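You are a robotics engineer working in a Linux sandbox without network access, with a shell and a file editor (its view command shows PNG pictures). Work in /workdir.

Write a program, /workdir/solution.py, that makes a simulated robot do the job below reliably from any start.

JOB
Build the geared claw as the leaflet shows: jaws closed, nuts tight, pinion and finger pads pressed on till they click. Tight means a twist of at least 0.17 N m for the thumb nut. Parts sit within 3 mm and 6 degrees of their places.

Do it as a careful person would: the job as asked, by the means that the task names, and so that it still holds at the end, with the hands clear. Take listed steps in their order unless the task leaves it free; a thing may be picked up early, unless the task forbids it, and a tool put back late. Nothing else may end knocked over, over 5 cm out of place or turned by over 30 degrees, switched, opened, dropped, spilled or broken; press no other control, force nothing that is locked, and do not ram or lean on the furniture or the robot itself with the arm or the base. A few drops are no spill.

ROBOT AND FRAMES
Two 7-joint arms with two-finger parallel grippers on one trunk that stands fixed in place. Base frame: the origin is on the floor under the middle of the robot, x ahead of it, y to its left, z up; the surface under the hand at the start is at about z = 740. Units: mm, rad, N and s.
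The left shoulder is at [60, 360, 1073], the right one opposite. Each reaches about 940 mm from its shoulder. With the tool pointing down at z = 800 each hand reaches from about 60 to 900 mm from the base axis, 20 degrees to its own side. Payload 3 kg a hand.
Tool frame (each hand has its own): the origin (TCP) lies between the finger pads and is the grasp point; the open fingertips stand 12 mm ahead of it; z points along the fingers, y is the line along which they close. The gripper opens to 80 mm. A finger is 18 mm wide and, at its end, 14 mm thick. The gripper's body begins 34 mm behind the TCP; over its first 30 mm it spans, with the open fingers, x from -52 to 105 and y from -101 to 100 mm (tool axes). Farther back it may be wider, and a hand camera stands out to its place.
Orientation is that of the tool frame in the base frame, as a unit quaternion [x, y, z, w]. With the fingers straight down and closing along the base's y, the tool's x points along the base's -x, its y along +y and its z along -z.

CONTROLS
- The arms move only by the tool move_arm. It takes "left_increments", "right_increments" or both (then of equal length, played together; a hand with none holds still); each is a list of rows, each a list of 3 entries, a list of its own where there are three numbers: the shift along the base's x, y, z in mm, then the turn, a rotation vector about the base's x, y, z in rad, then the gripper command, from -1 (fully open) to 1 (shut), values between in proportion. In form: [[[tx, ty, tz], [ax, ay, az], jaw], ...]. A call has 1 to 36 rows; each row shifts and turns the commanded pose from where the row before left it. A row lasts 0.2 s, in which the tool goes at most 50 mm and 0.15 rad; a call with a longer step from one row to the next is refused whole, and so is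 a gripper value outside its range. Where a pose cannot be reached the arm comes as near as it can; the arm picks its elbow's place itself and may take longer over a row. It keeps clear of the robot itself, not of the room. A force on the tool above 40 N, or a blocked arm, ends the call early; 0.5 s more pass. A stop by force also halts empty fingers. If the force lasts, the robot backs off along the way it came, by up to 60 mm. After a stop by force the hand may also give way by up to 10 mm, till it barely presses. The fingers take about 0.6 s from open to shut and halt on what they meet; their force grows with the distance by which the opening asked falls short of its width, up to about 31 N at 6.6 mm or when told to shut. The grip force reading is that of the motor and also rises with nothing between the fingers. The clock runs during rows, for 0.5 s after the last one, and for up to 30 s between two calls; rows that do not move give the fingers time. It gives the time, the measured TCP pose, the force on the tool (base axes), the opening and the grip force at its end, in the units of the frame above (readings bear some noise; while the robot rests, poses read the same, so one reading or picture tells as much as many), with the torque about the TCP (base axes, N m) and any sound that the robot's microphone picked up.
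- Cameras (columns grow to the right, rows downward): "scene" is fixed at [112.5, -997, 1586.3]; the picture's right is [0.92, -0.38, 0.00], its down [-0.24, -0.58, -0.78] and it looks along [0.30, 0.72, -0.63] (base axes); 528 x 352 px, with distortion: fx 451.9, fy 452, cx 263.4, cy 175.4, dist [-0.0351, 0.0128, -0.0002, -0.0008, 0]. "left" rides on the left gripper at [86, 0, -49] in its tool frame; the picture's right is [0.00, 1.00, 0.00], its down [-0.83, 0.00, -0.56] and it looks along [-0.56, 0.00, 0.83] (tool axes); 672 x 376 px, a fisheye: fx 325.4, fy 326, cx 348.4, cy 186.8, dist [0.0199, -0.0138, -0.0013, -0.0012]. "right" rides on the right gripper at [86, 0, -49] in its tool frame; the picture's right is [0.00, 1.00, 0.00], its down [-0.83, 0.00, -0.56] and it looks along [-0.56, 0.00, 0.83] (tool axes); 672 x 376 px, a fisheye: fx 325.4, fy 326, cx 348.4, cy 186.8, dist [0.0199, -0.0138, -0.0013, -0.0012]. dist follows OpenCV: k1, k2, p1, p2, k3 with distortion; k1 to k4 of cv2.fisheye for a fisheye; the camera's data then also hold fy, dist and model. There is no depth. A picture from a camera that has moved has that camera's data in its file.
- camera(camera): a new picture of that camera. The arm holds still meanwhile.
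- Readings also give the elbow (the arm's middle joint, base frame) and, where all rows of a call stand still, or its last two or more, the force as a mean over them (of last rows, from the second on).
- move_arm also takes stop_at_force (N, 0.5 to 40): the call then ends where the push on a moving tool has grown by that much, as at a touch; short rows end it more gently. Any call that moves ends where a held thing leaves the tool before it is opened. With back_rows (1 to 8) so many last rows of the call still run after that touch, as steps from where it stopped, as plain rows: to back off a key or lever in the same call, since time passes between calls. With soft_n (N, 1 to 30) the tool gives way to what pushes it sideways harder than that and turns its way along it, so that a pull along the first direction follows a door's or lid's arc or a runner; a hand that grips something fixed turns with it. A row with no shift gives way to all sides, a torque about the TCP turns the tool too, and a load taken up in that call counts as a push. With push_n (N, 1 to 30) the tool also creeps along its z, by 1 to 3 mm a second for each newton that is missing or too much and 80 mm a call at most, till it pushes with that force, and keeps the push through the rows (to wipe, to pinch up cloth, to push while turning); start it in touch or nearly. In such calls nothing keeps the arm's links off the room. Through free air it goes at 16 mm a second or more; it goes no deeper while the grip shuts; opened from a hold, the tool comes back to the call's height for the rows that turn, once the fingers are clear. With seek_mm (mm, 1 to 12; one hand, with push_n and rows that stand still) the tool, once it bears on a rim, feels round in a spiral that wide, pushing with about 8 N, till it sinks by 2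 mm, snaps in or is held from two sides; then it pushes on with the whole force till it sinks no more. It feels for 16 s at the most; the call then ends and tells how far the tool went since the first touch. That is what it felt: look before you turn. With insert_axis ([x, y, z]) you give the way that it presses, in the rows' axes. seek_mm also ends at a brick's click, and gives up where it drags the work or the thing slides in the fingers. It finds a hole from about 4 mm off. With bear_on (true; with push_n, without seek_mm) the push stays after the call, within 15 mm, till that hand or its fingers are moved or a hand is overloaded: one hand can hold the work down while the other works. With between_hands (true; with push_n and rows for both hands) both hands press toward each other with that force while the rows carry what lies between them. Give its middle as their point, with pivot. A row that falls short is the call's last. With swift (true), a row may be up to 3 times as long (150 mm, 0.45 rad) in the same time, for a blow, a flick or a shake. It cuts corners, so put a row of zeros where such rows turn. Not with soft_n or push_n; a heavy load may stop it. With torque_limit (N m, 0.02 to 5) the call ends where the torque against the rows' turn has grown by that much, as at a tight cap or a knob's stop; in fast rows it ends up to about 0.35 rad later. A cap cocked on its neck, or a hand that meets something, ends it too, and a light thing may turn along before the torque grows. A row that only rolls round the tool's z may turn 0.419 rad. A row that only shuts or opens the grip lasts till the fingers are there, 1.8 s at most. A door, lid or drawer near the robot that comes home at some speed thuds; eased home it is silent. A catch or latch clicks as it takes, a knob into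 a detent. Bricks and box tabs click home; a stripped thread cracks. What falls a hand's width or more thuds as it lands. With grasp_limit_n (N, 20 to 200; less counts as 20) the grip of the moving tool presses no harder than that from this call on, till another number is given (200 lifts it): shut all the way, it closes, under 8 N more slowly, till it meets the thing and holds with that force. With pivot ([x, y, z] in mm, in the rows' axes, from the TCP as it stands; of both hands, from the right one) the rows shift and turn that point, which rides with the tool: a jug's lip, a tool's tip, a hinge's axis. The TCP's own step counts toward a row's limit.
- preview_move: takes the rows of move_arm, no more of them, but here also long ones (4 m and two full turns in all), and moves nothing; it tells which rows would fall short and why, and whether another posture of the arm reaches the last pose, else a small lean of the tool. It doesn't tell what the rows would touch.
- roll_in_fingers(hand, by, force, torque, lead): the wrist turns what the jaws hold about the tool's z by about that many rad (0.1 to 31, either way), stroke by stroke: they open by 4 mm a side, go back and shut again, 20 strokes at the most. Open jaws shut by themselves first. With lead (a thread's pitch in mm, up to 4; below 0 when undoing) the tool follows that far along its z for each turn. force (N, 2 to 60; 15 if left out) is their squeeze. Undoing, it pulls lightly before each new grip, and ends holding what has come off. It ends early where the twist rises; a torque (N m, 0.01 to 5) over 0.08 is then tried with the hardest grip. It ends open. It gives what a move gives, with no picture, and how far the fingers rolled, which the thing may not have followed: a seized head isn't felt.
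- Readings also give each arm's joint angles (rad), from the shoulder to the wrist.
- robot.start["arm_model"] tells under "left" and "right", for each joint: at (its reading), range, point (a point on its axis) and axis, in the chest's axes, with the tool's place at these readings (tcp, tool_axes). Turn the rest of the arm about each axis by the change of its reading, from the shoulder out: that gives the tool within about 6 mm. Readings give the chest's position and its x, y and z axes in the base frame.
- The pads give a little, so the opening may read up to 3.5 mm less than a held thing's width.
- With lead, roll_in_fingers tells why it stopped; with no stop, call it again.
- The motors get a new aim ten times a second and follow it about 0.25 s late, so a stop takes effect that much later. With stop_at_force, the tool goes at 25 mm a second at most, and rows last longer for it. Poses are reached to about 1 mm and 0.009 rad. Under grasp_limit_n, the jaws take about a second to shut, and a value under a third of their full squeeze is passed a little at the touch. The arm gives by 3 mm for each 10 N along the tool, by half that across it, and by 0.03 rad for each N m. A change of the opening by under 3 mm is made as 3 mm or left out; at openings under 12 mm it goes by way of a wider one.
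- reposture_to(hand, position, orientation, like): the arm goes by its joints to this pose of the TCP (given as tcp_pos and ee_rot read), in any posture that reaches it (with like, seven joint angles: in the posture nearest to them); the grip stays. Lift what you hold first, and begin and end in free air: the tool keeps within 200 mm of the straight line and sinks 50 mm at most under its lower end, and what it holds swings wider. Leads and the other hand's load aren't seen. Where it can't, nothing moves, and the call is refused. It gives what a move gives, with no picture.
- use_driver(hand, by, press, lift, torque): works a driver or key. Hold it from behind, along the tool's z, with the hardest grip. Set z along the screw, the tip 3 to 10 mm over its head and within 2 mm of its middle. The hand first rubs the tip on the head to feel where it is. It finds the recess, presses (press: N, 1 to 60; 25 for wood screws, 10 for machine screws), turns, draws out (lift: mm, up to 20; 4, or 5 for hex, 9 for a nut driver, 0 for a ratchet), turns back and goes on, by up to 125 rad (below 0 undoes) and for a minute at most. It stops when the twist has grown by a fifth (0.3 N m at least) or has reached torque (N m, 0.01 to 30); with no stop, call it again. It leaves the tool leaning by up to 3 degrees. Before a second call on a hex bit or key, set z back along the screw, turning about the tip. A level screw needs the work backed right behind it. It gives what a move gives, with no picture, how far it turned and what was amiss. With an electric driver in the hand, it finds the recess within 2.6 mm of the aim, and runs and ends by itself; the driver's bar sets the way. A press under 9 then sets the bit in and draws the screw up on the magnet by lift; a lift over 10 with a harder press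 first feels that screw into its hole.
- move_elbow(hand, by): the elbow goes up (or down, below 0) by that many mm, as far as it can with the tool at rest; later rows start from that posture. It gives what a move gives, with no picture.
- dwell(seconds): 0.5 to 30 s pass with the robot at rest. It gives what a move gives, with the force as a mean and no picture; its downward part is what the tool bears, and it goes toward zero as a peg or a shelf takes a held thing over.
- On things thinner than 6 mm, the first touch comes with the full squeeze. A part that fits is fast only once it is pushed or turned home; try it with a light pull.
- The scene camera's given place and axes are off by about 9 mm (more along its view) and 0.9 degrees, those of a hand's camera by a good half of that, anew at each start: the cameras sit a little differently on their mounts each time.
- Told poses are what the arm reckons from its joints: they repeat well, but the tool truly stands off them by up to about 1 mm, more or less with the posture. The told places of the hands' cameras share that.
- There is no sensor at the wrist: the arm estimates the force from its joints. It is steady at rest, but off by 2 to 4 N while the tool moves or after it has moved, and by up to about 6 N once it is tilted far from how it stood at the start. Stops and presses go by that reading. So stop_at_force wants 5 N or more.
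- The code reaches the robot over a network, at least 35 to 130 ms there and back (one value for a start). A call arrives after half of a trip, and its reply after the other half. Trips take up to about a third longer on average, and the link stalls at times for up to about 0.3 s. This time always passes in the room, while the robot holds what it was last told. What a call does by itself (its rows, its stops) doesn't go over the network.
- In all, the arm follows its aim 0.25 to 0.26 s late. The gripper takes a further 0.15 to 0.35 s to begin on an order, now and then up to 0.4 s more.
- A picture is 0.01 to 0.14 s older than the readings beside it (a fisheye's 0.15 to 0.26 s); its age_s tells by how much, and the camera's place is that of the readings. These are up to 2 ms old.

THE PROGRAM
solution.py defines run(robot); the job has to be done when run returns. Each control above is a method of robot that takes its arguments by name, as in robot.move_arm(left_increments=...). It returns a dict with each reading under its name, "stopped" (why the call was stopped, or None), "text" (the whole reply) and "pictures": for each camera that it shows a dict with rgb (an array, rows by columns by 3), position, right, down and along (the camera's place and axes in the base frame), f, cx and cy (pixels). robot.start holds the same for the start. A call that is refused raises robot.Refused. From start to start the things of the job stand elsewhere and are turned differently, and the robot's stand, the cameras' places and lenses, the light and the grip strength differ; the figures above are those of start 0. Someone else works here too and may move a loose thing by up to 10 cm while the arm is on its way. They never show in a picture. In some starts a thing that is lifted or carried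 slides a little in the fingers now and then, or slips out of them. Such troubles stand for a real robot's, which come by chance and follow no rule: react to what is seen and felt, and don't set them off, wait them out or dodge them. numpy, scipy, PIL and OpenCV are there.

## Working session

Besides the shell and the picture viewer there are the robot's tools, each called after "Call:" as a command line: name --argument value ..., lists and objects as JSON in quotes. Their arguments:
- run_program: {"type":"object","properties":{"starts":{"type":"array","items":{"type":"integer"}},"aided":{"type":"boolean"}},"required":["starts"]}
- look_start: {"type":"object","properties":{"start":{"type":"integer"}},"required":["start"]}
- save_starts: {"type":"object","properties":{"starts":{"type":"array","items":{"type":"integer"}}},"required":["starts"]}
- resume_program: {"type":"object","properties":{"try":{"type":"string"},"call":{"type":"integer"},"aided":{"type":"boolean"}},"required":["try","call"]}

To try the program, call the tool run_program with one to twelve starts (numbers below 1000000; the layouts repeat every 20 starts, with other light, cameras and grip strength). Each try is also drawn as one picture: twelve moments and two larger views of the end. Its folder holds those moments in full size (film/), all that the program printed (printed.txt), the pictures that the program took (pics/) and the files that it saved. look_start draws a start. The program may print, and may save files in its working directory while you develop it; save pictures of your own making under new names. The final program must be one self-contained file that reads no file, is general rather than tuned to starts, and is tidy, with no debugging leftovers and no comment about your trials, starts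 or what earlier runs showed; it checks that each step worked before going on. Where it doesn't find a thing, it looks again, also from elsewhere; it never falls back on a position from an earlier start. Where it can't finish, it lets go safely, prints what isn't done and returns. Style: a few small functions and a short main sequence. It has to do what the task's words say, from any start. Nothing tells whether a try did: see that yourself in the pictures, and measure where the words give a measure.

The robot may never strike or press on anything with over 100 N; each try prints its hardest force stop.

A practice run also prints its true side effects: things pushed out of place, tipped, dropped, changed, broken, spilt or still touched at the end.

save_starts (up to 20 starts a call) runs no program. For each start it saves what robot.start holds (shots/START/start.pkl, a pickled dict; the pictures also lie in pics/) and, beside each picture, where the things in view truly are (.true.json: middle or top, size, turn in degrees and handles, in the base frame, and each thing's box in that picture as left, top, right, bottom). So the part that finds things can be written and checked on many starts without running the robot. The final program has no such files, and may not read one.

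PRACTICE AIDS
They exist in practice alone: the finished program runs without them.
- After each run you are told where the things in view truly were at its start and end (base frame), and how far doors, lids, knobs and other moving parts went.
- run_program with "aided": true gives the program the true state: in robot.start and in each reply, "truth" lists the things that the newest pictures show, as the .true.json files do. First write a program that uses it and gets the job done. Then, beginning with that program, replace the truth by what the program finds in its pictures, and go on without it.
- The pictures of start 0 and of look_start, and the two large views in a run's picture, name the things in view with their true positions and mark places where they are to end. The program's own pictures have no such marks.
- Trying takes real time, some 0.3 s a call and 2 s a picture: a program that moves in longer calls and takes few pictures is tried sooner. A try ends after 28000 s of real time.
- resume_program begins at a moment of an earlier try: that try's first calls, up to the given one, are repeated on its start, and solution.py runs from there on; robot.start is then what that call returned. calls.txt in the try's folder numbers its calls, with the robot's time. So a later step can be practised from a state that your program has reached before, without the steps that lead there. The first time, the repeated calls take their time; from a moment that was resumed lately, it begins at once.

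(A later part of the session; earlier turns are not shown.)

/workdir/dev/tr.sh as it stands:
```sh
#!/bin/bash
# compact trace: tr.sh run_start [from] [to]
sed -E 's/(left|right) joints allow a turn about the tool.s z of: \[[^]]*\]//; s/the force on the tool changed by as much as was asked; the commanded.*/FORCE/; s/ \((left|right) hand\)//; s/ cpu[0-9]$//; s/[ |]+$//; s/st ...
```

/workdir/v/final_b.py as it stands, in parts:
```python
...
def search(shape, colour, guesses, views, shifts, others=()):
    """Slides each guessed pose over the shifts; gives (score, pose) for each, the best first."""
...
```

```bash
cd /workdir; ls runs | tr '\n' ' '; echo; for f in runs/0*/trace.txt; do n=$(grep -c "w 2[0-9]\.[0-9]\|xxxx" $f); echo -n ""; done; for f in runs/0{1,2}*/trace.txt; do echo -n "$(basename $(dirname $f)) "; awk '/===== green jaw 0/{p=1} p&&/follow_claw/&&!d{match($0,/red\([^)]*\)/); s=substr($0,RSTART,RLENGTH); sub(/.*\|/,"",s); printf "%s ", s; d=1} p&&/ goal /&&!g{g=1; match($0,/goal \([^|]*/); split(substr($0,RSTART+6,RLENGTH-6),a,","); gz=a[3]} p&&g&&/move_arm . \{.+\}/{match($0,/\} \[[^]]*/); split(substr($0,RSTART+3,RLENGTH-3),b,","); printf "%s%.0f ", (/seek/?"S":""), b[3]-gz} p&&g&&/check_load/{match($0,/rot\[[^]]*\]/); printf "%s", substr($0,RSTART,RLENGTH); exit}' $f; echo; done | awk 'NF>1' | sort -t y -k2 -n | cut -c1-100
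```

```text
009_start22 009_start23 009_start24 009_start25 009_start28 009_start29 009_start30 009_start31 009_start32 009_start34 009_start38 009_start39 014_start0 014_start1 014_start3 014_start6 014_start7 015_start0 015_start10 015_start11 015_start14 015_start18 015_start2 015_start3 015_start4 015_start9 016_start42 016_start43 016_start44 016_start49 016_start50 016_start54 017_start42 017_start43 017_start49 017_start50 017_start54 017_start58 017_start68 017_start79 018_start60 018_start61 018_start65 018_start66 018_start67 018_start71 018_start72 018_start73 019_start75 019_start76 019_start77 019_start80 019_start81 019_start85 019_start86 019_start87 020_start93 020_start95 020_start96 020_start97 021_start102 021_start103 021_start104 021_start108 021_start109 021_start110 021_start111 021_start112 022_start100 022_start105 022_start114 022_start118 022_start119 022_start130 022_start131 022_start132 023_start114 023_start119 023_start130 024_start130 025_start114 026_start114 027_start114 028_start141 028_start146 028_start147 028_start150 028_start153 028_start155 028_start156 028_start157 
017_start54 y-3.1,l0.0) 10 10 S0 rot[ 0.   -0.28  0.12]
016_start50 y-1.8,l0.0) 12 12 S3 
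017_start42 y-1.4,l0.0) 11 10 S0 rot[-0.   -0.82  0.01]
028_start153 y-0.8,l0.0) 11 11 S1 rot[-0.   -0.57  0.08]
028_start141 y-0.7,l0.0) 1 rot[-0.   -0.12  0.12]
016_start44 y-0.6,l0.0) 11 10 S3 -25 rot[-0.    0.05  0.13]
019_start76 y-0.5,l0.0) 11 10 S-0 rot[-0.89 -1.37  0.11]
018_start73 y-0.4,l0.0) 1 1 rot[-0.   -0.37  0.1 ]
019_start75 y-0.4,l0.0) 10 9 8 S0 rot[-0.93 -3.13  0.39]
019_start77 y-0.4,l0.0) 11 10 S-0 rot[-1.06 -1.94  0.06]
016_start42 y-0.3,l0.0) 11 10 S0 -26 rot[0.   0.16 0.18]
016_start43 y-0.3,l0.0) 11 11 S1 -25 rot[-0.    0.08  0.14]
017_start79 y-0.3,l0.0) 1 rot[-0.   -0.43  0.09]
018_start65 y-0.3,l0.0) 10 1 rot[ 0.   -0.27 -0.14]
019_start81 y-0.3,l0.0) 10 10 S1 rot[-0.   -0.12  0.18]
019_start85 y-0.3,l0.0) 11 10 S1 rot[-0.    0.07  0.26]
019_start87 y-0.3,l0.0) 1 1 rot[-0.    0.17 -0.08]
014_start7 y-0.2,l0.0) 10 1 -28 -30 -33 rot[ 0.    0.08 -0.22]
015_start11 y-0.2,l0.0) 10 10 S1 -26 rot[-0.    0.18  0.14]
015_start14 y-0.2,l0.0) 1 -25 rot[ 0.   -0.   -0.09]
019_start86 y-0.2,l0.0) 10 10 S-0 rot[-0.89 -1.4   0.06]
028_start156 y-0.2,l0.0) 1 1 rot[ 0.   -0.29  0.06]
014_start1 y-0.1,l0.0) 10 10 S-0 -29 -33 
015_start18 y-0.1,l0.0) 0 -26 rot[ 0.   -0.15  0.15]
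016_start49 y-0.1,l0.0) 0 -26 rot[ 0.   -0.15  0.02]
017_start43 y-0.1,l0.0) 1 rot[ 0.   -0.3   0.08]
018_start61 y-0.1,l0.0) 1 rot[-0.   -0.21  0.1 ]
023_start114 y-0.1,l0.0) 11 10 S-0 rot[-0.76 -2.1   0.19]
015_start3 y-0.0,l0.0) 10 0 -25 rot[-0.   -0.17 -0.08]
015_start4 y-0.0,l0.0) 10 10 S-0 -25 rot[-0.    0.22  0.01]
015_start9 y-0.0,l0.0) 10 8 S-0 -24 rot[ 0.    0.48 -0.01]
017_start49 y-0.0,l0.0) 10 0 rot[ 0.   -0.16  0.01]
015_start10 y0.1,l0.0) 11 11 S0 -27 rot[0.   0.06 0.03]
015_start2 y0.1,l0.0) 7 7 S-0 -25 rot[-0.    0.21  0.11]
017_start68 y0.1,l0.0) 1 1 rot[-0.   -0.22  0.07]
018_start60 y0.1,l0.0) 0 rot[-0.    0.31  0.07]
018_start66 y0.1,l0.0) 11 11 S1 rot[-1.04  1.84  0.39]
028_start147 y0.1,l0.0) 10 1 0 rot[-0.   -0.21  0.21]
014_start0 y0.2,l0.0) 10 10 S1 
023_start130 y0.2,l0.0) 10 9 S-0 rot[-0.   -0.12  0.06]
028_start150 y0.2,l0.0) 11 10 S1 rot[-0.   -0.69  0.08]
028_start155 y0.2,l0.0) 1 0 rot[-0.   -0.28 -0.06]
017_start50 y0.3,l0.0) 11 10 S1 rot[ 0.   -0.59  0.06]
017_start58 y0.3,l0.0) 10 10 S-0 rot[-1.02 -2.03  0.23]
014_start6 y0.4,l0.0) 10 10 S-0 
028_start157 y0.4,l0.0) 10 10 S3 rot[-1.23  3.01  0.16]
015_start0 y0.5,l0.0) 10 10 S1 -25 rot[0.   0.37 0.18]
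018_start71 y0.5,l0.0) 11 10 S1 rot[ 0.   -0.13 -0.06]
018_start72 y0.5,l0.0) 10 10 S2 rot[-0.99 -3.25  0.34]
023_start119 y0.9,l0.0) 11 10 S3 rot[-0.96  3.62 -0.09]
019_start80 y1.1,l0.0) 10 6 5 S-0 rot[-0.44  1.37  0.46]
028_start146 y1.1,l0.0) 11 10 S2 rot[-1.01 -3.41  0.47]
```

```bash
cd /workdir; W=215 dev/tr.sh 028_start153 | awk '/===== pinion 0/,/===== red finger pad 0/' | grep -v survey; W=215 dev/tr.sh 028_start150 | awk '/===== red jaw 0/,/===== green jaw 0/'
```

```text
[948] ===== pinion 0 call 256
[964] examine 2 views (437.1,-161.8,753.7|y23.4,l0.0) q0.60 fill0.81
[964] make_plan right seats=True pick(437.1,-161.8,775.7|[38. -0. 0.]) e0.55 place(529.6,-45.0,809.9|[15. -0. 0.]) e0.44 grip[0. 0. 7.] lean>0
[977] reach_for refit [-0.16 -0.09 0.55]
[981] pick_up w12.7 held[-0.18 0. 21.23]
[984] check_load d[-0.26 0.13 0.07] rot[-0. -0.31 0.06] m0.64
[984] follow_claw (467.9,-69.0,778.9|y-0.3,l0.0) ser(60.1,18.9,-16.0|y-0.4,l0.0) red(18.0,23.7,10.0|y-0.3,l0.0) gre(18.7,-23.9,10.0|y0.8,l0.0)
[987] goal (527.9,-45.4,810.2|[15. 0. 0.]) at (527.6,-45.5,824.6|[15. 0. -0.])
[989] #272 r {'saf': 7} [529.0,-45.1,815.4] F [0.1,0.2,0.8] w 12.7 stopped in row 6: FORCE
[990] #273 r {'saf': 7} [528.1,-45.4,815.6] F [0.7,1.2,0.7] w 12.7 stopped in row 3: FORCE
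[993] #274 r {'push_n': 16} [528.1,-45.1,815.4] F [-0.8,-1.3,15.3] w 12.7
[1006] #275 r {'push_n': 22,'seek_mm': 4} [538.2,-40.0,815.1] F [-2.1,1.9,8.0] w 12.7 the right tool went since the first touch: [10.1,5.0,-0.1]
[1008] #276 r {'push_n': 25} [538.7,-39.8,815.0] F [-5.2,-0.9,24.9] w 12.7
[1011] #277 r {'push_n': 28} [539.0,-39.9,814.9] F [-5.1,0.1,26.7] w 12.7
[1014] #278 r {'push_n': 30} [539.3,-39.9,814.8] F [-5.6,0.0,28.7] w 12.7
[1014] TROUBLE it does not go on
[1076] ===== pinion 1 call 306
[1109] examine 2 views (350.4,70.4,754.1|y5.7,l0.0) q0.57 fill0.90
[1109] make_plan right seats=True pick(350.4,70.4,776.1|[141. 0. -0.]) e0.27 place(528.2,-45.2,810.9|[15. -0. 0.]) e0.44 grip[-0. -0. 7.] lean>0
[1125] reach_for refit [-0.09 -0.06 -0.16]
[1129] pick_up w12.7 held[-0.61 -0. 21.79]
[1135] check_load d[-0.23 0.19 -0.02] rot[-0. -0.25 0.08] m0.62
[1135] follow_claw (468.0,-68.7,779.1|y-0.0,l0.0) ser(60.0,18.7,-16.0|y-0.9,l0.0) red(18.3,23.8,10.0|y0.4,l0.0) gre(18.8,-23.9,10.0|y1.3,l0.0)
[1139] goal (527.4,-45.1,810.9|[15. 0. 0.]) at (526.7,-45.7,825.2|[15. 0. 0.])
[1140] #322 r {'saf': 7} [528.1,-44.4,817.9] F [1.2,1.1,0.3] w 12.7 stopped in row 6: FORCE
[1142] #323 r {'saf': 7} [527.4,-45.4,815.7] F [1.1,1.2,1.8] w 12.7 stopped in row 3: FORCE
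[1143] #324 r {'saf': 7} [527.3,-45.0,815.7] F [1.0,0.5,1.9] w 12.7 stopped in row 2: FORCE
[1146] #325 r {'push_n': 16} [527.6,-44.6,815.4] F [-0.4,-2.0,16.8] w 12.7
[1148] #326 r {'push_n': 22} [528.3,-44.7,815.1] F [-2.5,-3.5,23.9] w 12.7
[1151] #327 r {'push_n': 25} [528.5,-44.8,815.1] F [-1.9,-2.1,25.5] w 12.7
[1154] #328 r {'push_n': 28} [528.6,-44.7,815.0] F [-2.4,-2.4,27.5] w 12.7
[1156] #329 r {'push_n': 30} [528.8,-44.6,815.0] F [-3.1,-2.8,29.8] w 12.7
[1156] TROUBLE it does not go on
[1220] ===== pinion 2 call 357
[1243] examine 2 views (350.2,70.9,753.9|y25.6,l0.0) q0.58 fill0.90
[1243] make_plan right seats=True pick(350.2,70.9,775.9|[71. -0. -0.]) e0.21 place(528.1,-44.7,811.1|[14. -0. 0.]) e0.44 grip[0. 0. 7.] lean>0
[1256] reach_for refit [-0.23 0.14 0.23]
[1260] pick_up w12.7 held[-0.29 0. 21.52]
[1263] check_load d[-0.21 0.17 0.15] rot[ 0. -0.31 0.03] m0.63
[1263] follow_claw (467.0,-68.7,779.2|y-0.1,l0.0) ser(60.0,18.6,-16.0|y-1.2,l0.0) red(19.0,23.6,10.0|y-0.3,l0.0) gre(19.1,-24.0,10.0|y1.5,l0.0)
[1266] goal (526.8,-45.1,810.9|[15. 0. 0.]) at (527.4,-44.6,825.0|[15. 1. 0.])
[1268] #373 r {'saf': 7} [527.0,-44.5,817.6] F [0.2,-0.6,0.8] w 12.7 stopped in row 6: FORCE
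[1269] #374 r {'saf': 7} [526.7,-45.2,818.0] F [0.1,-0.6,0.8] w 12.7 stopped in row 3: FORCE
[1272] #375 r {'push_n': 16} [526.9,-45.3,817.7] F [-0.7,-1.7,15.8] w 12.7
[1281] #376 r {'push_n': 22,'seek_mm': 4} [528.6,-43.9,810.1] F [-1.3,-0.1,3.4] w 12.7 the right tool went since the first touch: [1.6,1.6,-7.4] | heard: snap | stopped in row 3: it sank and bears again,or is held f
[1294] follow_claw (469.1,-68.6,778.9|y0.8,l0.0) ser(60.1,18.6,-16.0|y-0.1,l0.1) red(19.8,23.8,10.0|y-0.6,l0.0) gre(19.4,-24.3,10.0|y2.5,l0.0)
[1294] misfit 1.27
[1294] ===== red finger pad 0 call 382
[378] ===== red jaw 0 call 142
[392] examine 2 views (580.2,120.4,761.5|y-0.1,l0.0) q0.68 fill0.83
[392] make_plan left seats=True pick(548.2,127.1,775.5|[-12. -0. 0.]) e0.41 place(507.2,-38.4,802.2|[-11. -0. 0.]) e0.52 grip[ 0. -0. 9.5] lean>0
[401] reach_for refit [-0.12 0.09 0.68]
[405] pick_up w14.8 held[-32.77 -0.03 13.83]
[408] check_load d[ 0.37 0.1 -0.43] rot[ 0. -0.13 -0.1 ] m0.73
[408] follow_claw (520.7,-69.0,778.1|y0.2,l0.0) ser(61.1,18.4,-16.0|y0.3,l0.0)
[410] goal (507.5,-38.6,801.6|[-11. 0. -0.]) at (507.9,-38.0,835.3|[-11. -0. -0.])
[412] #158 l {'saf': 7} [507.8,-38.6,812.2] F [-0.5,2.0,0.9] w 14.8 stopped in row 10: FORCE
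[414] #159 l {'saf': 7} [507.1,-38.6,811.3] F [0.9,1.5,-0.1] w 14.8 stopped in row 4: FORCE
[431] #160 l {'push_n': 12,'seek_mm': 4} [507.6,-35.3,802.0] F [-7.4,-9.5,10.2] w 14.8 the left tool went since the first touch: [0.0,3.9,-0.1]
[431] check_load d[ 0.23 0.16 -0.38] rot[ 0. -0.21 -0.22] m0.55
[449] follow_claw (520.6,-68.4,778.0|y0.2,l0.0) ser(61.2,18.8,-16.0|y0.9,l0.0)
[449] misfit inf
[449] TROUBLE it does not sit right
[502] survey red(540.1,-44.6,788.4|y-8.7,l0.0) gre(580.7,-260.6,762.2|y0.2,l0.0) pin(376.4,-109.5,753.8|y-0.5,l0.0) bri(406.8,-291.1,761.4|y-179.6,l9.4) thu(316.3,-335.5,738.9|y0.0,l0.0) thu(678.8,-162.5,753.7|y-0.0
[502] ===== red jaw 1 call 192
[546] examine 2 views (539.7,-44.4,788.8|y-8.7,l0.0) q0.71 fill0.75
[546] follow_claw (521.0,-68.6,778.3|y0.1,l0.0) ser(61.1,18.7,-16.0|y-0.3,l0.0)
[546] misfit inf
[546] make_plan right seats=True pick(509.1,-33.1,800.3|[160. 0. 0.]) e0.54 place(507.1,-37.8,799.5|[169. 0. 0.]) e0.61 grip[0. 0. 7.] lean>0
[560] reach_for refit [ 0.18 -0.05 -0.43]
[564] pick_up w14.8 held[32.28 0.03 10.88]
[566] check_load d[-0.06 0.54 -0.33] rot[-0. -0.11 0.5 ] m0.75
[566] follow_claw (521.1,-69.1,778.6|y-0.0,l0.0) ser(61.0,18.8,-16.0|y-0.9,l0.0)
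[568] goal (508.2,-38.3,799.1|[169. 0. 0.]) at (507.9,-37.8,831.5|[169. -0. 0.])
[571] #208 r {'saf': 7} [508.8,-38.6,799.1] F [0.3,0.2,4.0] w 14.8 stopped in row 12: FORCE
[571] check_load d[ 0.04 -0.02 -0.08] rot[-0. -0.16 -0.03] m0.70
[584] follow_claw (521.5,-69.0,778.2|y-0.1,l0.0) ser(61.0,18.9,-16.0|y-0.9,l0.0)
[584] misfit 0.70
[584] ===== green jaw 0 call 215
```

```bash
cd /workdir; for f in runs/028*/trace.txt runs/023*/trace.txt; do echo -n "$(basename $(dirname $f)|cut -c10-) "; awk '/calibrate/{match($0,/\([^|]*/); split(substr($0,RSTART+1,RLENGTH-1),a,","); printf "C%s ", a[3]} /follow_claw/{match($0,/\([^|]*/); split(substr($0,RSTART+1,RLENGTH-1),a,","); printf "%s%.1f ", (prev~/check_load/&&pt==$1?"*":""), a[3]-778} {prev=$0; pt=$1}' $f; echo; done; cat src/s2_vision.py | sed -n 1,215p
```

```text
141 C777.6 C777.8 *0.0 -0.2 *0.0 -0.2 *-0.4 -0.6 *-0.4 -0.1 *-0.5 -0.7 *-0.4 -0.5 *-0.6 -0.7 *-0.5 -0.9 -1.0 -0.1 *-0.3 -0.1 *0.3 -0.1 *0.5 0.4 0.0 
146 C778.2 C777.9 *0.5 0.3 *0.1 -0.1 *0.1 0.0 *0.0 -0.2 *0.2 *0.2 0.0 0.0 *0.1 0.1 
147 C777.8 C778.0 *0.4 0.1 *0.4 -0.2 *0.0 0.0 *0.2 0.0 *-0.1 -0.4 *0.0 0.1 *-0.5 -0.6 *0.2 0.1 0.4 *-0.5 -0.6 *-0.1 -0.2 *-0.6 -0.7 -0.4 0.0 
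150 C778.2 C778.0 *0.0 0.1 *0.3 0.0 *0.3 0.2 *0.1 0.0 0.3 *0.6 0.2 *0.1 0.1 *0.4 0.2 *0.1 0.0 *0.4 0.0 -0.1 0.0 *0.3 0.0 *0.2 0.4 *0.4 0.1 -0.1 0.1 
153 C778.0 C777.7 *-0.1 -0.1 *-0.1 -0.4 *-0.3 -0.5 *-0.3 -0.6 *-0.4 -0.1 *-0.1 -0.4 *-0.1 -0.4 *0.2 -0.4 -0.1 *0.9 *1.1 *1.2 0.9 *0.0 -0.2 *-0.2 -0.4 -0.3 -0.3 
155 C777.8 C778.2 *0.0 -0.4 *0.4 0.1 *-0.3 -0.5 *0.0 0.3 *-0.4 -0.7 *0.2 0.0 *-0.5 -0.4 *0.2 -0.1 0.2 *-0.6 -0.7 *-0.9 -0.5 *0.1 0.2 0.2 
156 C778.3 C778.2 *0.4 0.3 *0.6 0.4 *0.4 0.5 *0.3 0.4 *-0.3 0.0 *0.3 0.0 *0.3 0.2 *0.0 0.1 0.1 *-0.3 0.0 *1.0 0.5 *0.6 0.5 0.2 
157 C778.1 C778.4 *1.3 0.5 *0.5 0.5 *0.6 0.2 *0.4 0.4 *0.3 *0.4 -0.8 
114 C777.8 C778.1 *0.5 0.2 *-0.3 -0.5 *-0.1 -0.4 *0.1 0.0 *-0.5 -0.4 *0.0 0.0 *0.3 0.3 *0.1 0.1 0.1 0.2 *-0.6 -0.5 *-0.5 -0.7 *0.5 *-0.2 -0.7 -0.9 0.2 
119 C778.3 C778.2 *0.8 0.4 *0.1 0.2 *0.3 0.2 *0.3 0.2 *0.2 *0.2 0.1 *0.5 0.1 *0.5 0.3 *0.6 0.3 0.6 0.4 *0.3 0.2 *0.1 0.2 *0.1 0.4 0.3 0.3 
130 C777.1 C778.0 *0.0 -0.1 *-1.0 -0.7 *-0.8 -0.7 *-0.1 0.1 *-0.2 -1.0 *-0.5 -0.8 *-0.2 -0.1 *-0.1 -0.3 -0.3 -0.6 -0.8 *-0.1 -0.1 *0.2 -0.1 *-0.7 -0.9 -0.8 


# ---------------------------------------------------------------- seeing

MOUNT = pose([86, 0, -49], turn("zy", 90, -34.12))    # a hand camera in its tool frame
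BOARD_COLOUR = np.array([180.0, 153.0, 107.0])
COLOURS = {                                           # ranges of hue, saturation and value
    "white": ((-999, 999), (-9, 0.2), (95, 999)),
    "black": ((-999, 999), (-9, 0.45), (-99, 55)),
    "blue": ((-150, -110), (0.45, 9), (30, 999)),
    "red": ((-20, 11), (0.45, 9), (50, 999)),
    "green": ((95, 175), (0.25, 9), (35, 999)),
    "brass": ((33, 70), (0.66, 9), (45, 999)),
    "orange": ((29.5, 41), (0.49, 0.72), (85, 999)),
}


class Lens:
    """What is learnt about one hand camera: how it sits on its mount, and its white balance."""

    def __init__(self):
        self.skew, self.gain = np.eye(4), np.ones(3)


class View:
    """One fisheye picture of a hand camera."""

    def __init__(self, picture, tcp, opening, lens):
        self.rgb, self.lens = picture["rgb"].astype(np.float32), lens
        self.focal = np.array([picture["f"], picture["fy"]])
        self.centre = np.array([picture["cx"], picture["cy"]])
        self.warp = [*picture["dist"][3::-1], 1.0]
        axes = Rotation.from_matrix(np.array([picture[way] for way in ("right", "down", "along")]).T)
        self.tool = pose(tcp, axes.as_matrix() @ MOUNT[:3, :3].T)
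        self.opening = opening
        self.prepare()

    def prepare(self):
        """Works out what depends on the lens; to be repeated when that is known better."""
        self.free = self.clear_of_fingers()
        self.ridges = self.edge_field()
        self.last_colour = {}

    @property
    def camera(self):
        return self.tool @ MOUNT @ self.lens.skew

    @property
    def eye(self):
        return self.camera[:3, 3]

    def project(self, points, skew=np.eye(4)):
        local = apply(inverse(self.camera @ skew), points)
        radius = np.hypot(local[..., 0], local[..., 1]) + 1e-9
        angle = np.arctan2(radius, local[..., 2])
        bent = angle * np.polyval(self.warp, np.minimum(angle, 1.3) ** 2)
        return self.centre + self.focal * local[..., :2] * (bent / radius)[..., None]

    def onto(self, pixels, z):
        """Where the rays through these pixels meet the level plane at height z."""
        flat = (np.asarray(pixels, float) - self.centre) / self.focal
        bent = angle = np.linalg.norm(flat, axis=-1, keepdims=True) + 1e-9
        for _ in range(5):
            angle = bent / np.polyval(self.warp, angle ** 2)
        rays = np.concatenate([flat * np.sin(angle) / bent, np.cos(angle)], -1) @ self.camera[:3, :3].T
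        return self.eye + rays * (z - self.eye[2]) / np.minimum(rays[..., 2:], -0.01)

    def clear_of_fingers(self):
        free = np.zeros(self.rgb.shape[:2], np.uint8)
        cv2.circle(free, tuple(int(c) for c in self.centre), 315, 1, -1)
        free[:4] = free[-4:] = free[:, -4:] = 0
        for ranges in finger_boxes(self.opening + 1):
            hull = cv2.convexHull(self.project(apply(self.tool, grid(*ranges))).astype(np.int32))
            cv2.fillConvexPoly(free, hull, 0)
        return cv2.erode(free, np.ones((5, 5), np.uint8)).astype(np.float32)

    def edge_field(self):
        """Per pixel the doubled angle of the edge there, as a vector of length up to one."""
        smooth = cv2.GaussianBlur(np.sqrt(self.rgb + 10) * 22, None, 0.8)
        dx, dy = (cv2.Sobel(smooth, -1, k, 1 - k, scale=1 / 8) for k in (1, 0))
        xx, yy, xy = (dx * dx).sum(2), (dy * dy).sum(2), (dx * dy).sum(2)
        return np.dstack([xx - yy, 2 * xy]) * (self.free / (xx + yy + 60))[..., None]

    def colour(self, name):
        """Per pixel, from 0 to 1, how much it has this colour."""
        if name not in self.last_colour:
            balanced = cv2.GaussianBlur(self.rgb, None, 0.7) * self.lens.gain.astype(np.float32)
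            hsv = cv2.cvtColor(balanced, cv2.COLOR_RGB2HSV)
            hsv[..., 0] = wrap(hsv[..., 0])
            low, high = np.array(COLOURS[name], np.float32).T
            inside = np.minimum(hsv - low, high - hsv) / np.float32([4, 0.1, 20])
            self.last_colour = {name: np.clip(inside.min(2) + 0.5, 0, 1) * self.free}
        return self.last_colour[name]

    def sample(self, image, pixels):
        pixels = np.asarray(pixels, np.float32)
        flat = np.atleast_3d(pixels.reshape(-1, *pixels.shape[-2:]))
        values = cv2.remap(image, flat[..., 0], flat[..., 1], cv2.INTER_LINEAR)
        return values.reshape(pixels.shape[:-1] + image.shape[2:])

    def shows(self, points):
        return self.sample(self.free, self.project(np.atleast_2d(points))) > 0.99

    def trace(self, shape, where, others=()):
        """A shape's edges as they would show: own points, pixels, outward normals, outline flags."""
        edges, outline = shape.seen_from(apply(inverse(where), self.eye))
        points = apply(where, edges[:, 0])
        shown = self.shows(points)
        for other, at in others:
            shown &= ~other.hides(apply(inverse(at), points), apply(inverse(at), self.eye))
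        edges, pixels = edges[shown], self.project(points[shown])
        along, out = (self.project(apply(where, edges[:, 0] + 0.2 * way)) - pixels
                      for way in (edges[:, 1], edges[:, 2] + edges[:, 3]))
        normals = along[:, ::-1] * [1, -1] / (np.linalg.norm(along, axis=1)[:, None] + 1e-9)
        normals *= np.where((normals * out).sum(1) < 0, -1, 1)[:, None]
        return edges[:, 0], pixels, normals, outline[shown]

    def nearest_edges(self, pixels, normals, reach):
        """How far along each normal the picture's edge lies, and whether there is one."""
        steps = np.arange(-reach - 1, reach + 1.01, 0.25)
        lines = pixels[:, None] + steps[:, None] * normals[:, None]
        profile = sum(self.sample(self.rgb, lines + k * normals[:, None, ::-1] * [1, -1]) for k in (-1, 0, 1)) / 3
        slope, steps = np.linalg.norm(profile[:, 6:] - profile[:, :-6], axis=2), steps[4:-4]
        before, here, after = slope[:, :-2], slope[:, 1:-1], slope[:, 2:]
        peaks = np.where((here >= before) & (here >= after), here, 0)
        best = np.arange(len(pixels)), np.argmax(peaks ** 0.7 * np.exp(-(steps / reach) ** 2), 1)
        bend = np.minimum(before[best] - 2 * here[best] + after[best], -1e-6)
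        return steps[best[1]] + 0.125 * (before[best] - after[best]) / bend, peaks[best] > 10


def doubled(normals):
    return np.c_[normals[:, 0] ** 2 - normals[:, 1] ** 2, 2 * normals[:, 0] * normals[:, 1]]


def support(shape, where, views, others=()):
    """How well the pictures bear out each edge sample of a shape at this pose, from -1 to 1."""
    scores = [np.zeros(0)]
    for view in views:
        _, pixels, normals, _ = view.trace(shape, where, others)
        if len(pixels):
            scores.append((view.sample(view.ridges, pixels) * doubled(normals)).sum(1))
    return np.concatenate(scores)


def fit(shape, where, views, slack, others=(), pivot=None, reaches=(3, 2, 1.5), lens_slack=(0,) * 6):
    """Moves a pose until the shape's edges lie on the pictures' edges.

    slack is how far the pose may be off along and about the pivot's axes; with lens_slack the
    camera's seat on its mount is corrected as well.
    """
    slack = np.r_[slack, lens_slack].astype(float)
    loose, pivot = slack > 0, pose(apply(where, shape.middle)) if pivot is None else pivot

    def changed(values):
        change = np.zeros(12)
        change[loose] = values * slack[loose]
        return pivot @ nudge(change[:6]) @ inverse(pivot) @ where, nudge(change[6:])

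    def misses(values):
        moved, skew = changed(values)
        return np.concatenate([((view.project(apply(moved, points), skew) - pixels) * normals).sum(1)
                               for view, points, pixels, normals in pairs] + [np.zeros(0)])

    values, lens, seat = np.zeros(loose.sum()), views[0].lens, views[0].lens.skew
    for reach in reaches:
        pairs = []
        for view in views:
            points, pixels, normals, _ = view.trace(shape, changed(values)[0], others)
            if len(points):
                offsets, found = view.nearest_edges(pixels, normals, reach)
                pairs.append((view, points[found], (pixels + offsets[:, None] * normals)[found], normals[found]))
        lens.skew = seat
        values = robust_step(misses, values, reach / 4)
        lens.skew = seat @ changed(values)[1]
    return changed(values)[0]


def robust_step(misses, values, scale):
    """One Gauss-Newton step that discounts misses beyond the scale and keeps the values small."""
    errors, unit = misses(values), np.eye(len(values))
    slopes = np.array([(misses(values + 0.01 * way) - errors) / 0.01 for way in unit])
    step, weights = 0 * values, 1 / (1 + (errors / scale / 3) ** 2)
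    for _ in range(8):
        step = -np.linalg.solve(slopes * weights @ slopes.T + 0.5 * unit, slopes * weights @ errors + 0.5 * values)
        weights = 1 / (1 + ((errors + step @ slopes) / scale) ** 2)
    return values + step


def search(shape, colour, guesses, views, shifts, others=()):
    """Slides each guessed pose over the shifts; gives (score, pose) for each, the best first."""
    scores = np.zeros((len(guesses), len(shifts)))
    middle = apply(guesses[0], shape.middle)
    for view in views:
        zoom = min(1.0, float(np.linalg.norm(view.eye - middle) / view.focal[0]))
        field = cv2.GaussianBlur(np.dstack([view.ridges, view.colour(colour)]), None, 0.8 / zoom)
        field = cv2.warpAffine(field / zoom ** 0.5, zoom * np.eye(2, 3), field.shape[1::-1])
        moves = zoom * (view.project(middle + shifts) - view.project(middle))
        margin = int(np.abs(moves).max()) + 2
        for score, guess in zip(scores, guesses):
            _, pixels, normals, outline = view.trace(shape, guess, others)
            if len(pixels):
                score += view.sample(correlate(field, zoom * pixels, normals, outline, margin), moves + margin)
    best = [(score.max(), pose(shifts[score.argmax()]) @ guess) for score, guess in zip(scores, guesses)]
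    return sorted(best, key=lambda entry: -entry[0])


def correlate(field, pixels, normals, outline, margin):
    """The match of traced edges, and of the colour step across the outline, for each pixel shift."""
    corner = np.floor(pixels.min(0)) - 4
    size = (np.ceil(pixels.max(0)) + 5 - corner).astype(int)
    stencil = np.zeros((size[1], size[0], 3), np.float32)
    columns, rows = np.round(pixels - corner).astype(int).T
    np.add.at(stencil[..., :2], (rows, columns), doubled(normals))
    for side in (1, -1):
        columns, rows = np.round(pixels - corner + 2 * side * normals)[outline].astype(int).T
```

```bash
cd /workdir; for f in runs/01[5-9]*/trace.txt runs/02[038]*/trace.txt; do python3 - $f <<'E'
import sys,re
f=sys.argv[1]; out=''; seq=[]; 
def flush():
    global seq,out
    if len(seq)>1: out+=' ['+' > '.join(seq)+']'
    seq=[]
prev=''
for l in open(f):
    m=re.search(r'follow_claw.*red\([^|]*\|y([-\d.]+).*gre\([^|]*\|y([-\d.]+)',l)
    if m: seq.append(f'{m[1]},{m[2]}')
    elif 'misfit' in l: seq=[]
    elif '=====' in l or ' cpu ' in l or 'check_load' in l: flush()
if out: print(f.split('/')[1],out)
E
done
```

```text
016_start44  [-0.9,0.1 > -0.8,-0.1]
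016_start49  [0.9,0.4 > -0.5,-1.9 > 0.3,-0.9]
017_start42  [-0.7,1.3 > -0.5,-0.6] [-1.2,-0.3 > -1.1,-1.4 > -0.6,-0.8]
017_start43  [2.0,1.5 > 1.5,0.3 > 1.4,-0.1] [-2.0,-1.8 > -0.6,-1.3]
017_start50  [-1.2,0.3 > 0.3,0.1]
017_start54  [-0.9,3.3 > -0.1,0.0]
017_start58  [-0.3,-1.3 > 0.4,-0.6]
017_start68  [0.1,-1.0 > 0.4,-1.0] [-2.1,0.9 > 0.5,0.4]
018_start60  [1.1,0.5 > 1.1,0.6]
018_start61  [1.2,1.5 > 0.8,-0.2] [-0.4,0.7 > -0.3,0.3]
018_start65  [0.2,1.6 > 0.3,0.1]
018_start66  [-2.0,-0.5 > 0.2,-0.2]
018_start71  [2.4,1.1 > 1.4,-0.1 > 1.3,-0.1] [0.5,1.0 > 0.6,0.5]
018_start72  [-0.5,-1.9 > -0.2,-1.8 > 0.5,-1.0] [-1.4,-1.4 > -0.7,-1.4 > -0.0,-0.8]
018_start73  [-0.6,1.0 > -0.0,-0.1]
019_start75  [1.5,1.4 > 1.5,0.1 > 1.4,-0.2]
019_start80  [-1.7,2.0 > -0.0,-0.1]
019_start81  [-0.4,0.9 > 0.5,0.7]
019_start85  [-2.9,-0.6 > -0.1,-0.3]
019_start86  [-1.0,0.3 > 0.3,0.5]
019_start87  [0.6,1.4 > 0.7,0.6]
023_start114  [-1.1,1.3 > -0.3,-0.3] [-1.6,-0.8 > -0.6,-0.9]
023_start119  [-0.8,1.3 > 0.3,-0.1] [-0.7,0.5 > -0.2,0.2]
023_start130  [1.6,0.6 > 1.5,0.5 > 1.3,0.3]
028_start141  [0.4,1.6 > 0.5,0.0]
028_start147  [0.2,1.5 > 0.2,-0.2]
028_start150  [-0.2,-1.7 > 0.1,-0.9] [-1.2,-0.0 > -0.5,-0.0]
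028_start153  [-1.7,3.6 > 0.5,0.0]
```

```bash
cd /workdir; W=170 dev/tr.sh 028_start146 | awk '/===== green jaw 3/,/XXX/'; sed -n 215,300p src/s2_vision.py
```

```text
[860] ===== green jaw 3 call 307
[960] TROUBLE the green jaw is not where it was
[1040] survey gre(487.9,-144.4,789.5|y-0.8,l5.8) pin(334.5,-183.6,754.2|y3.0,l0.0) bri(355.7,-340.6,761.5|y-179.8,l0.0) thu(424.9,-245.9,753.9|y-0.0,l0.0) thu(267.4,-66.2
[1040] ===== green jaw 4 call 340
[1150] TROUBLE the green jaw is not where it was
[1231] survey pin(334.3,-183.3,753.9|y2.9,l0.0) bri(355.5,-340.3,762.1|y-179.7,l0.0) thu(424.7,-245.7,754.8|y-0.0,l0.0) thu(267.8,-66.4,740.2|y-0.0,l0.0) fin(443.5,-15.1,
[1231] ===== green jaw 5 call 373
[1337] TROUBLE the green jaw is not where it was
[1409] #402 reposture_to l {} [525.3,-16.5,935.9] F [-0.6,-0.8,-3.8] w 79.8
[1421] survey pin(333.7,-182.8,754.3|y3.0,l0.0) bri(355.5,-340.3,761.9|y-180.0,l0.0) thu(425.0,-245.9,753.8|y0.0,l0.0) thu(267.9,-66.1,740.0|y0.0,l0.0) fin(443.4,-14.9,75
[1421] ===== green jaw 6 call 408
[1514] TROUBLE the green jaw is not where it was
[1548] #422 reposture_to r {} [469.5,-138.4,927.2] F [-0.6,-2.0,-0.8] w 79.9
[1595] survey pin(334.5,-183.6,754.4|y3.0,l0.0) bri(355.6,-340.5,761.9|y0.3,l0.0) thu(425.1,-245.8,753.8|y-0.0,l0.0) thu(267.5,-66.2,739.9|y0.0,l0.0) fin(443.5,-15.0,753.
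[1595] ===== green jaw 7 call 443
[1595] TROUBLE the part was not found
[1677] survey pin(335.0,-184.1,754.7|y2.8,l0.0) bri(355.5,-340.8,761.8|y0.1,l0.0) thu(424.9,-245.4,754.6|y0.0,l0.0) thu(267.7,-66.3,740.0|y-0.0,l0.0) fin(443.6,-14.8,754.
[1677] TROUBLE the green jaw could not be fitted
[1714] cpu 1089.301394117 maxrss 283
        columns, rows = np.round(pixels - corner + 2 * side * normals)[outline].astype(int).T
        np.add.at(stencil[..., 2], (rows, columns), -0.5 * side)
    window = cv2.warpAffine(field, np.c_[np.eye(2), margin - corner], tuple(size + 2 * margin))
    return cv2.matchTemplate(window, stencil, cv2.TM_CCORR) - 0.15 * len(pixels)


def levelled(shape, where):
    """The nearest pose with the part's axis plumb."""
    axis = where[:3, 2] * np.sign(where[2, 2])
    pivot = pose(apply(where, shape.middle))
    return pivot @ nudge(np.r_[0, 0, 0, np.degrees(np.cross(axis, UP))]) @ inverse(pivot) @ where


def overturned(shape, where):
    return where @ pose(shape.middle, turn("y", 180)) @ pose(-shape.middle)


def plainest(kind, where):
    """Of the poses that look alike, the one with its top up and, if round, its y level."""
    if kind.two_faced and where[2, 2] < 0:
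        where = overturned(kind.shape, where)
    if not kind.period:
        spin = heading(where[2, :2]) if abs(where[2, 2]) < 0.999 else -heading(where[:, 0]) * where[2, 2]
        where = where @ pose(axes=turn("z", spin))
    return where


def match(shape, where, views, others=()):
    scores = support(shape, where, views, others)
    return scores.sum() / (len(scores) + 5)


def sunk(shape, where, others):
    """The share of a shape that would lie inside the other things."""
    points = apply(where, shape.middle + 0.9 * (shape.skin - shape.middle)) + 2.5 * UP
    return sum(other.contains(apply(inverse(at), points)).mean() for other, at in others)


def recognise(kind, middle, views, others, reach=12):
    """The pose of a part of this kind near a point, however it lies, and how well it matches."""
    def rated(where):
        scores = support(shape, where, views, others) - 2 * sunk(shape, where, others)
        return (scores - 0.3).sum(), scores.sum() / (len(scores) + 5), where

    shape, found = kind.shape, []
    sideways = np.linspace(-reach, reach, 21)
    shifts = grid(sideways, sideways, np.arange(-12, 13, 2))
    for group in kind.ways:
        guesses = [pose(middle - way @ shape.middle, way) for way in group]
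        for _, where in search(shape, kind.colour, guesses, views, shifts, others)[:2]:
            where = fit(shape, where, views, (3, 3, 3, 12, 12, 12), others)
            if abs(wrap(lean(where), 180)) < 7:
                where = fit(shape, levelled(shape, where), views, (2, 2, 2, 0, 0, 5), others)
            found.append(rated(where))
        _, quality, where = max(found, key=lambda entry: entry[0])
        if len(found) > 1 and quality > (0.55 if kind.period else 0.68) and abs(where[2, 2]) > 0.999:
            break
    if abs(where[2, 2]) < 0.999:
        ends = (fit(shape, way, views, (3, 3, 3, 12, 12, 12), others, reaches=(4, 3, 2, 1.5))
                for way in (where, overturned(shape, where)))
        _, quality, where = max(map(rated, ends), key=lambda entry: entry[0])
    return plainest(kind, where), quality


def blobs(view, kind, z):
    """Where the rays to patches of a kind's colour and of about its size meet the height z."""
    mask = cv2.morphologyEx((view.colour(kind.colour) > 0.5).astype(np.uint8), cv2.MORPH_OPEN, np.ones((3, 3)))
    for contour in cv2.findContours(mask, cv2.RETR_LIST, cv2.CHAIN_APPROX_NONE)[0]:
        outline = view.onto(contour[:, 0], z)[:, :2].astype(np.float32)
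        centre, sides, _ = cv2.minAreaRect(outline)
        if 0.5 < max(sides) / kind.shape.radius < 3.2 and cv2.contourArea(contour, True) < 0:
            yield np.r_[centre, z]


def vote(views, marks, places, yaws):
    """For each yaw the place where marks (colour, points, weight) agree best; the best pose first."""
    ranked = []
    for yaw in yaws:
        scores = np.zeros(len(places))
        for view, (colour, points, weight) in product(views, marks):
            pixels = view.project(places[:, None] + points @ turn("z", yaw).T)
            scores += weight * view.sample(view.colour(colour), pixels).mean(1)
        ranked.append((scores.max(), pose(places[scores.argmax()], turn("z", yaw))))
    return [where for _, where in sorted(ranked, key=lambda entry: -entry[0])]
```

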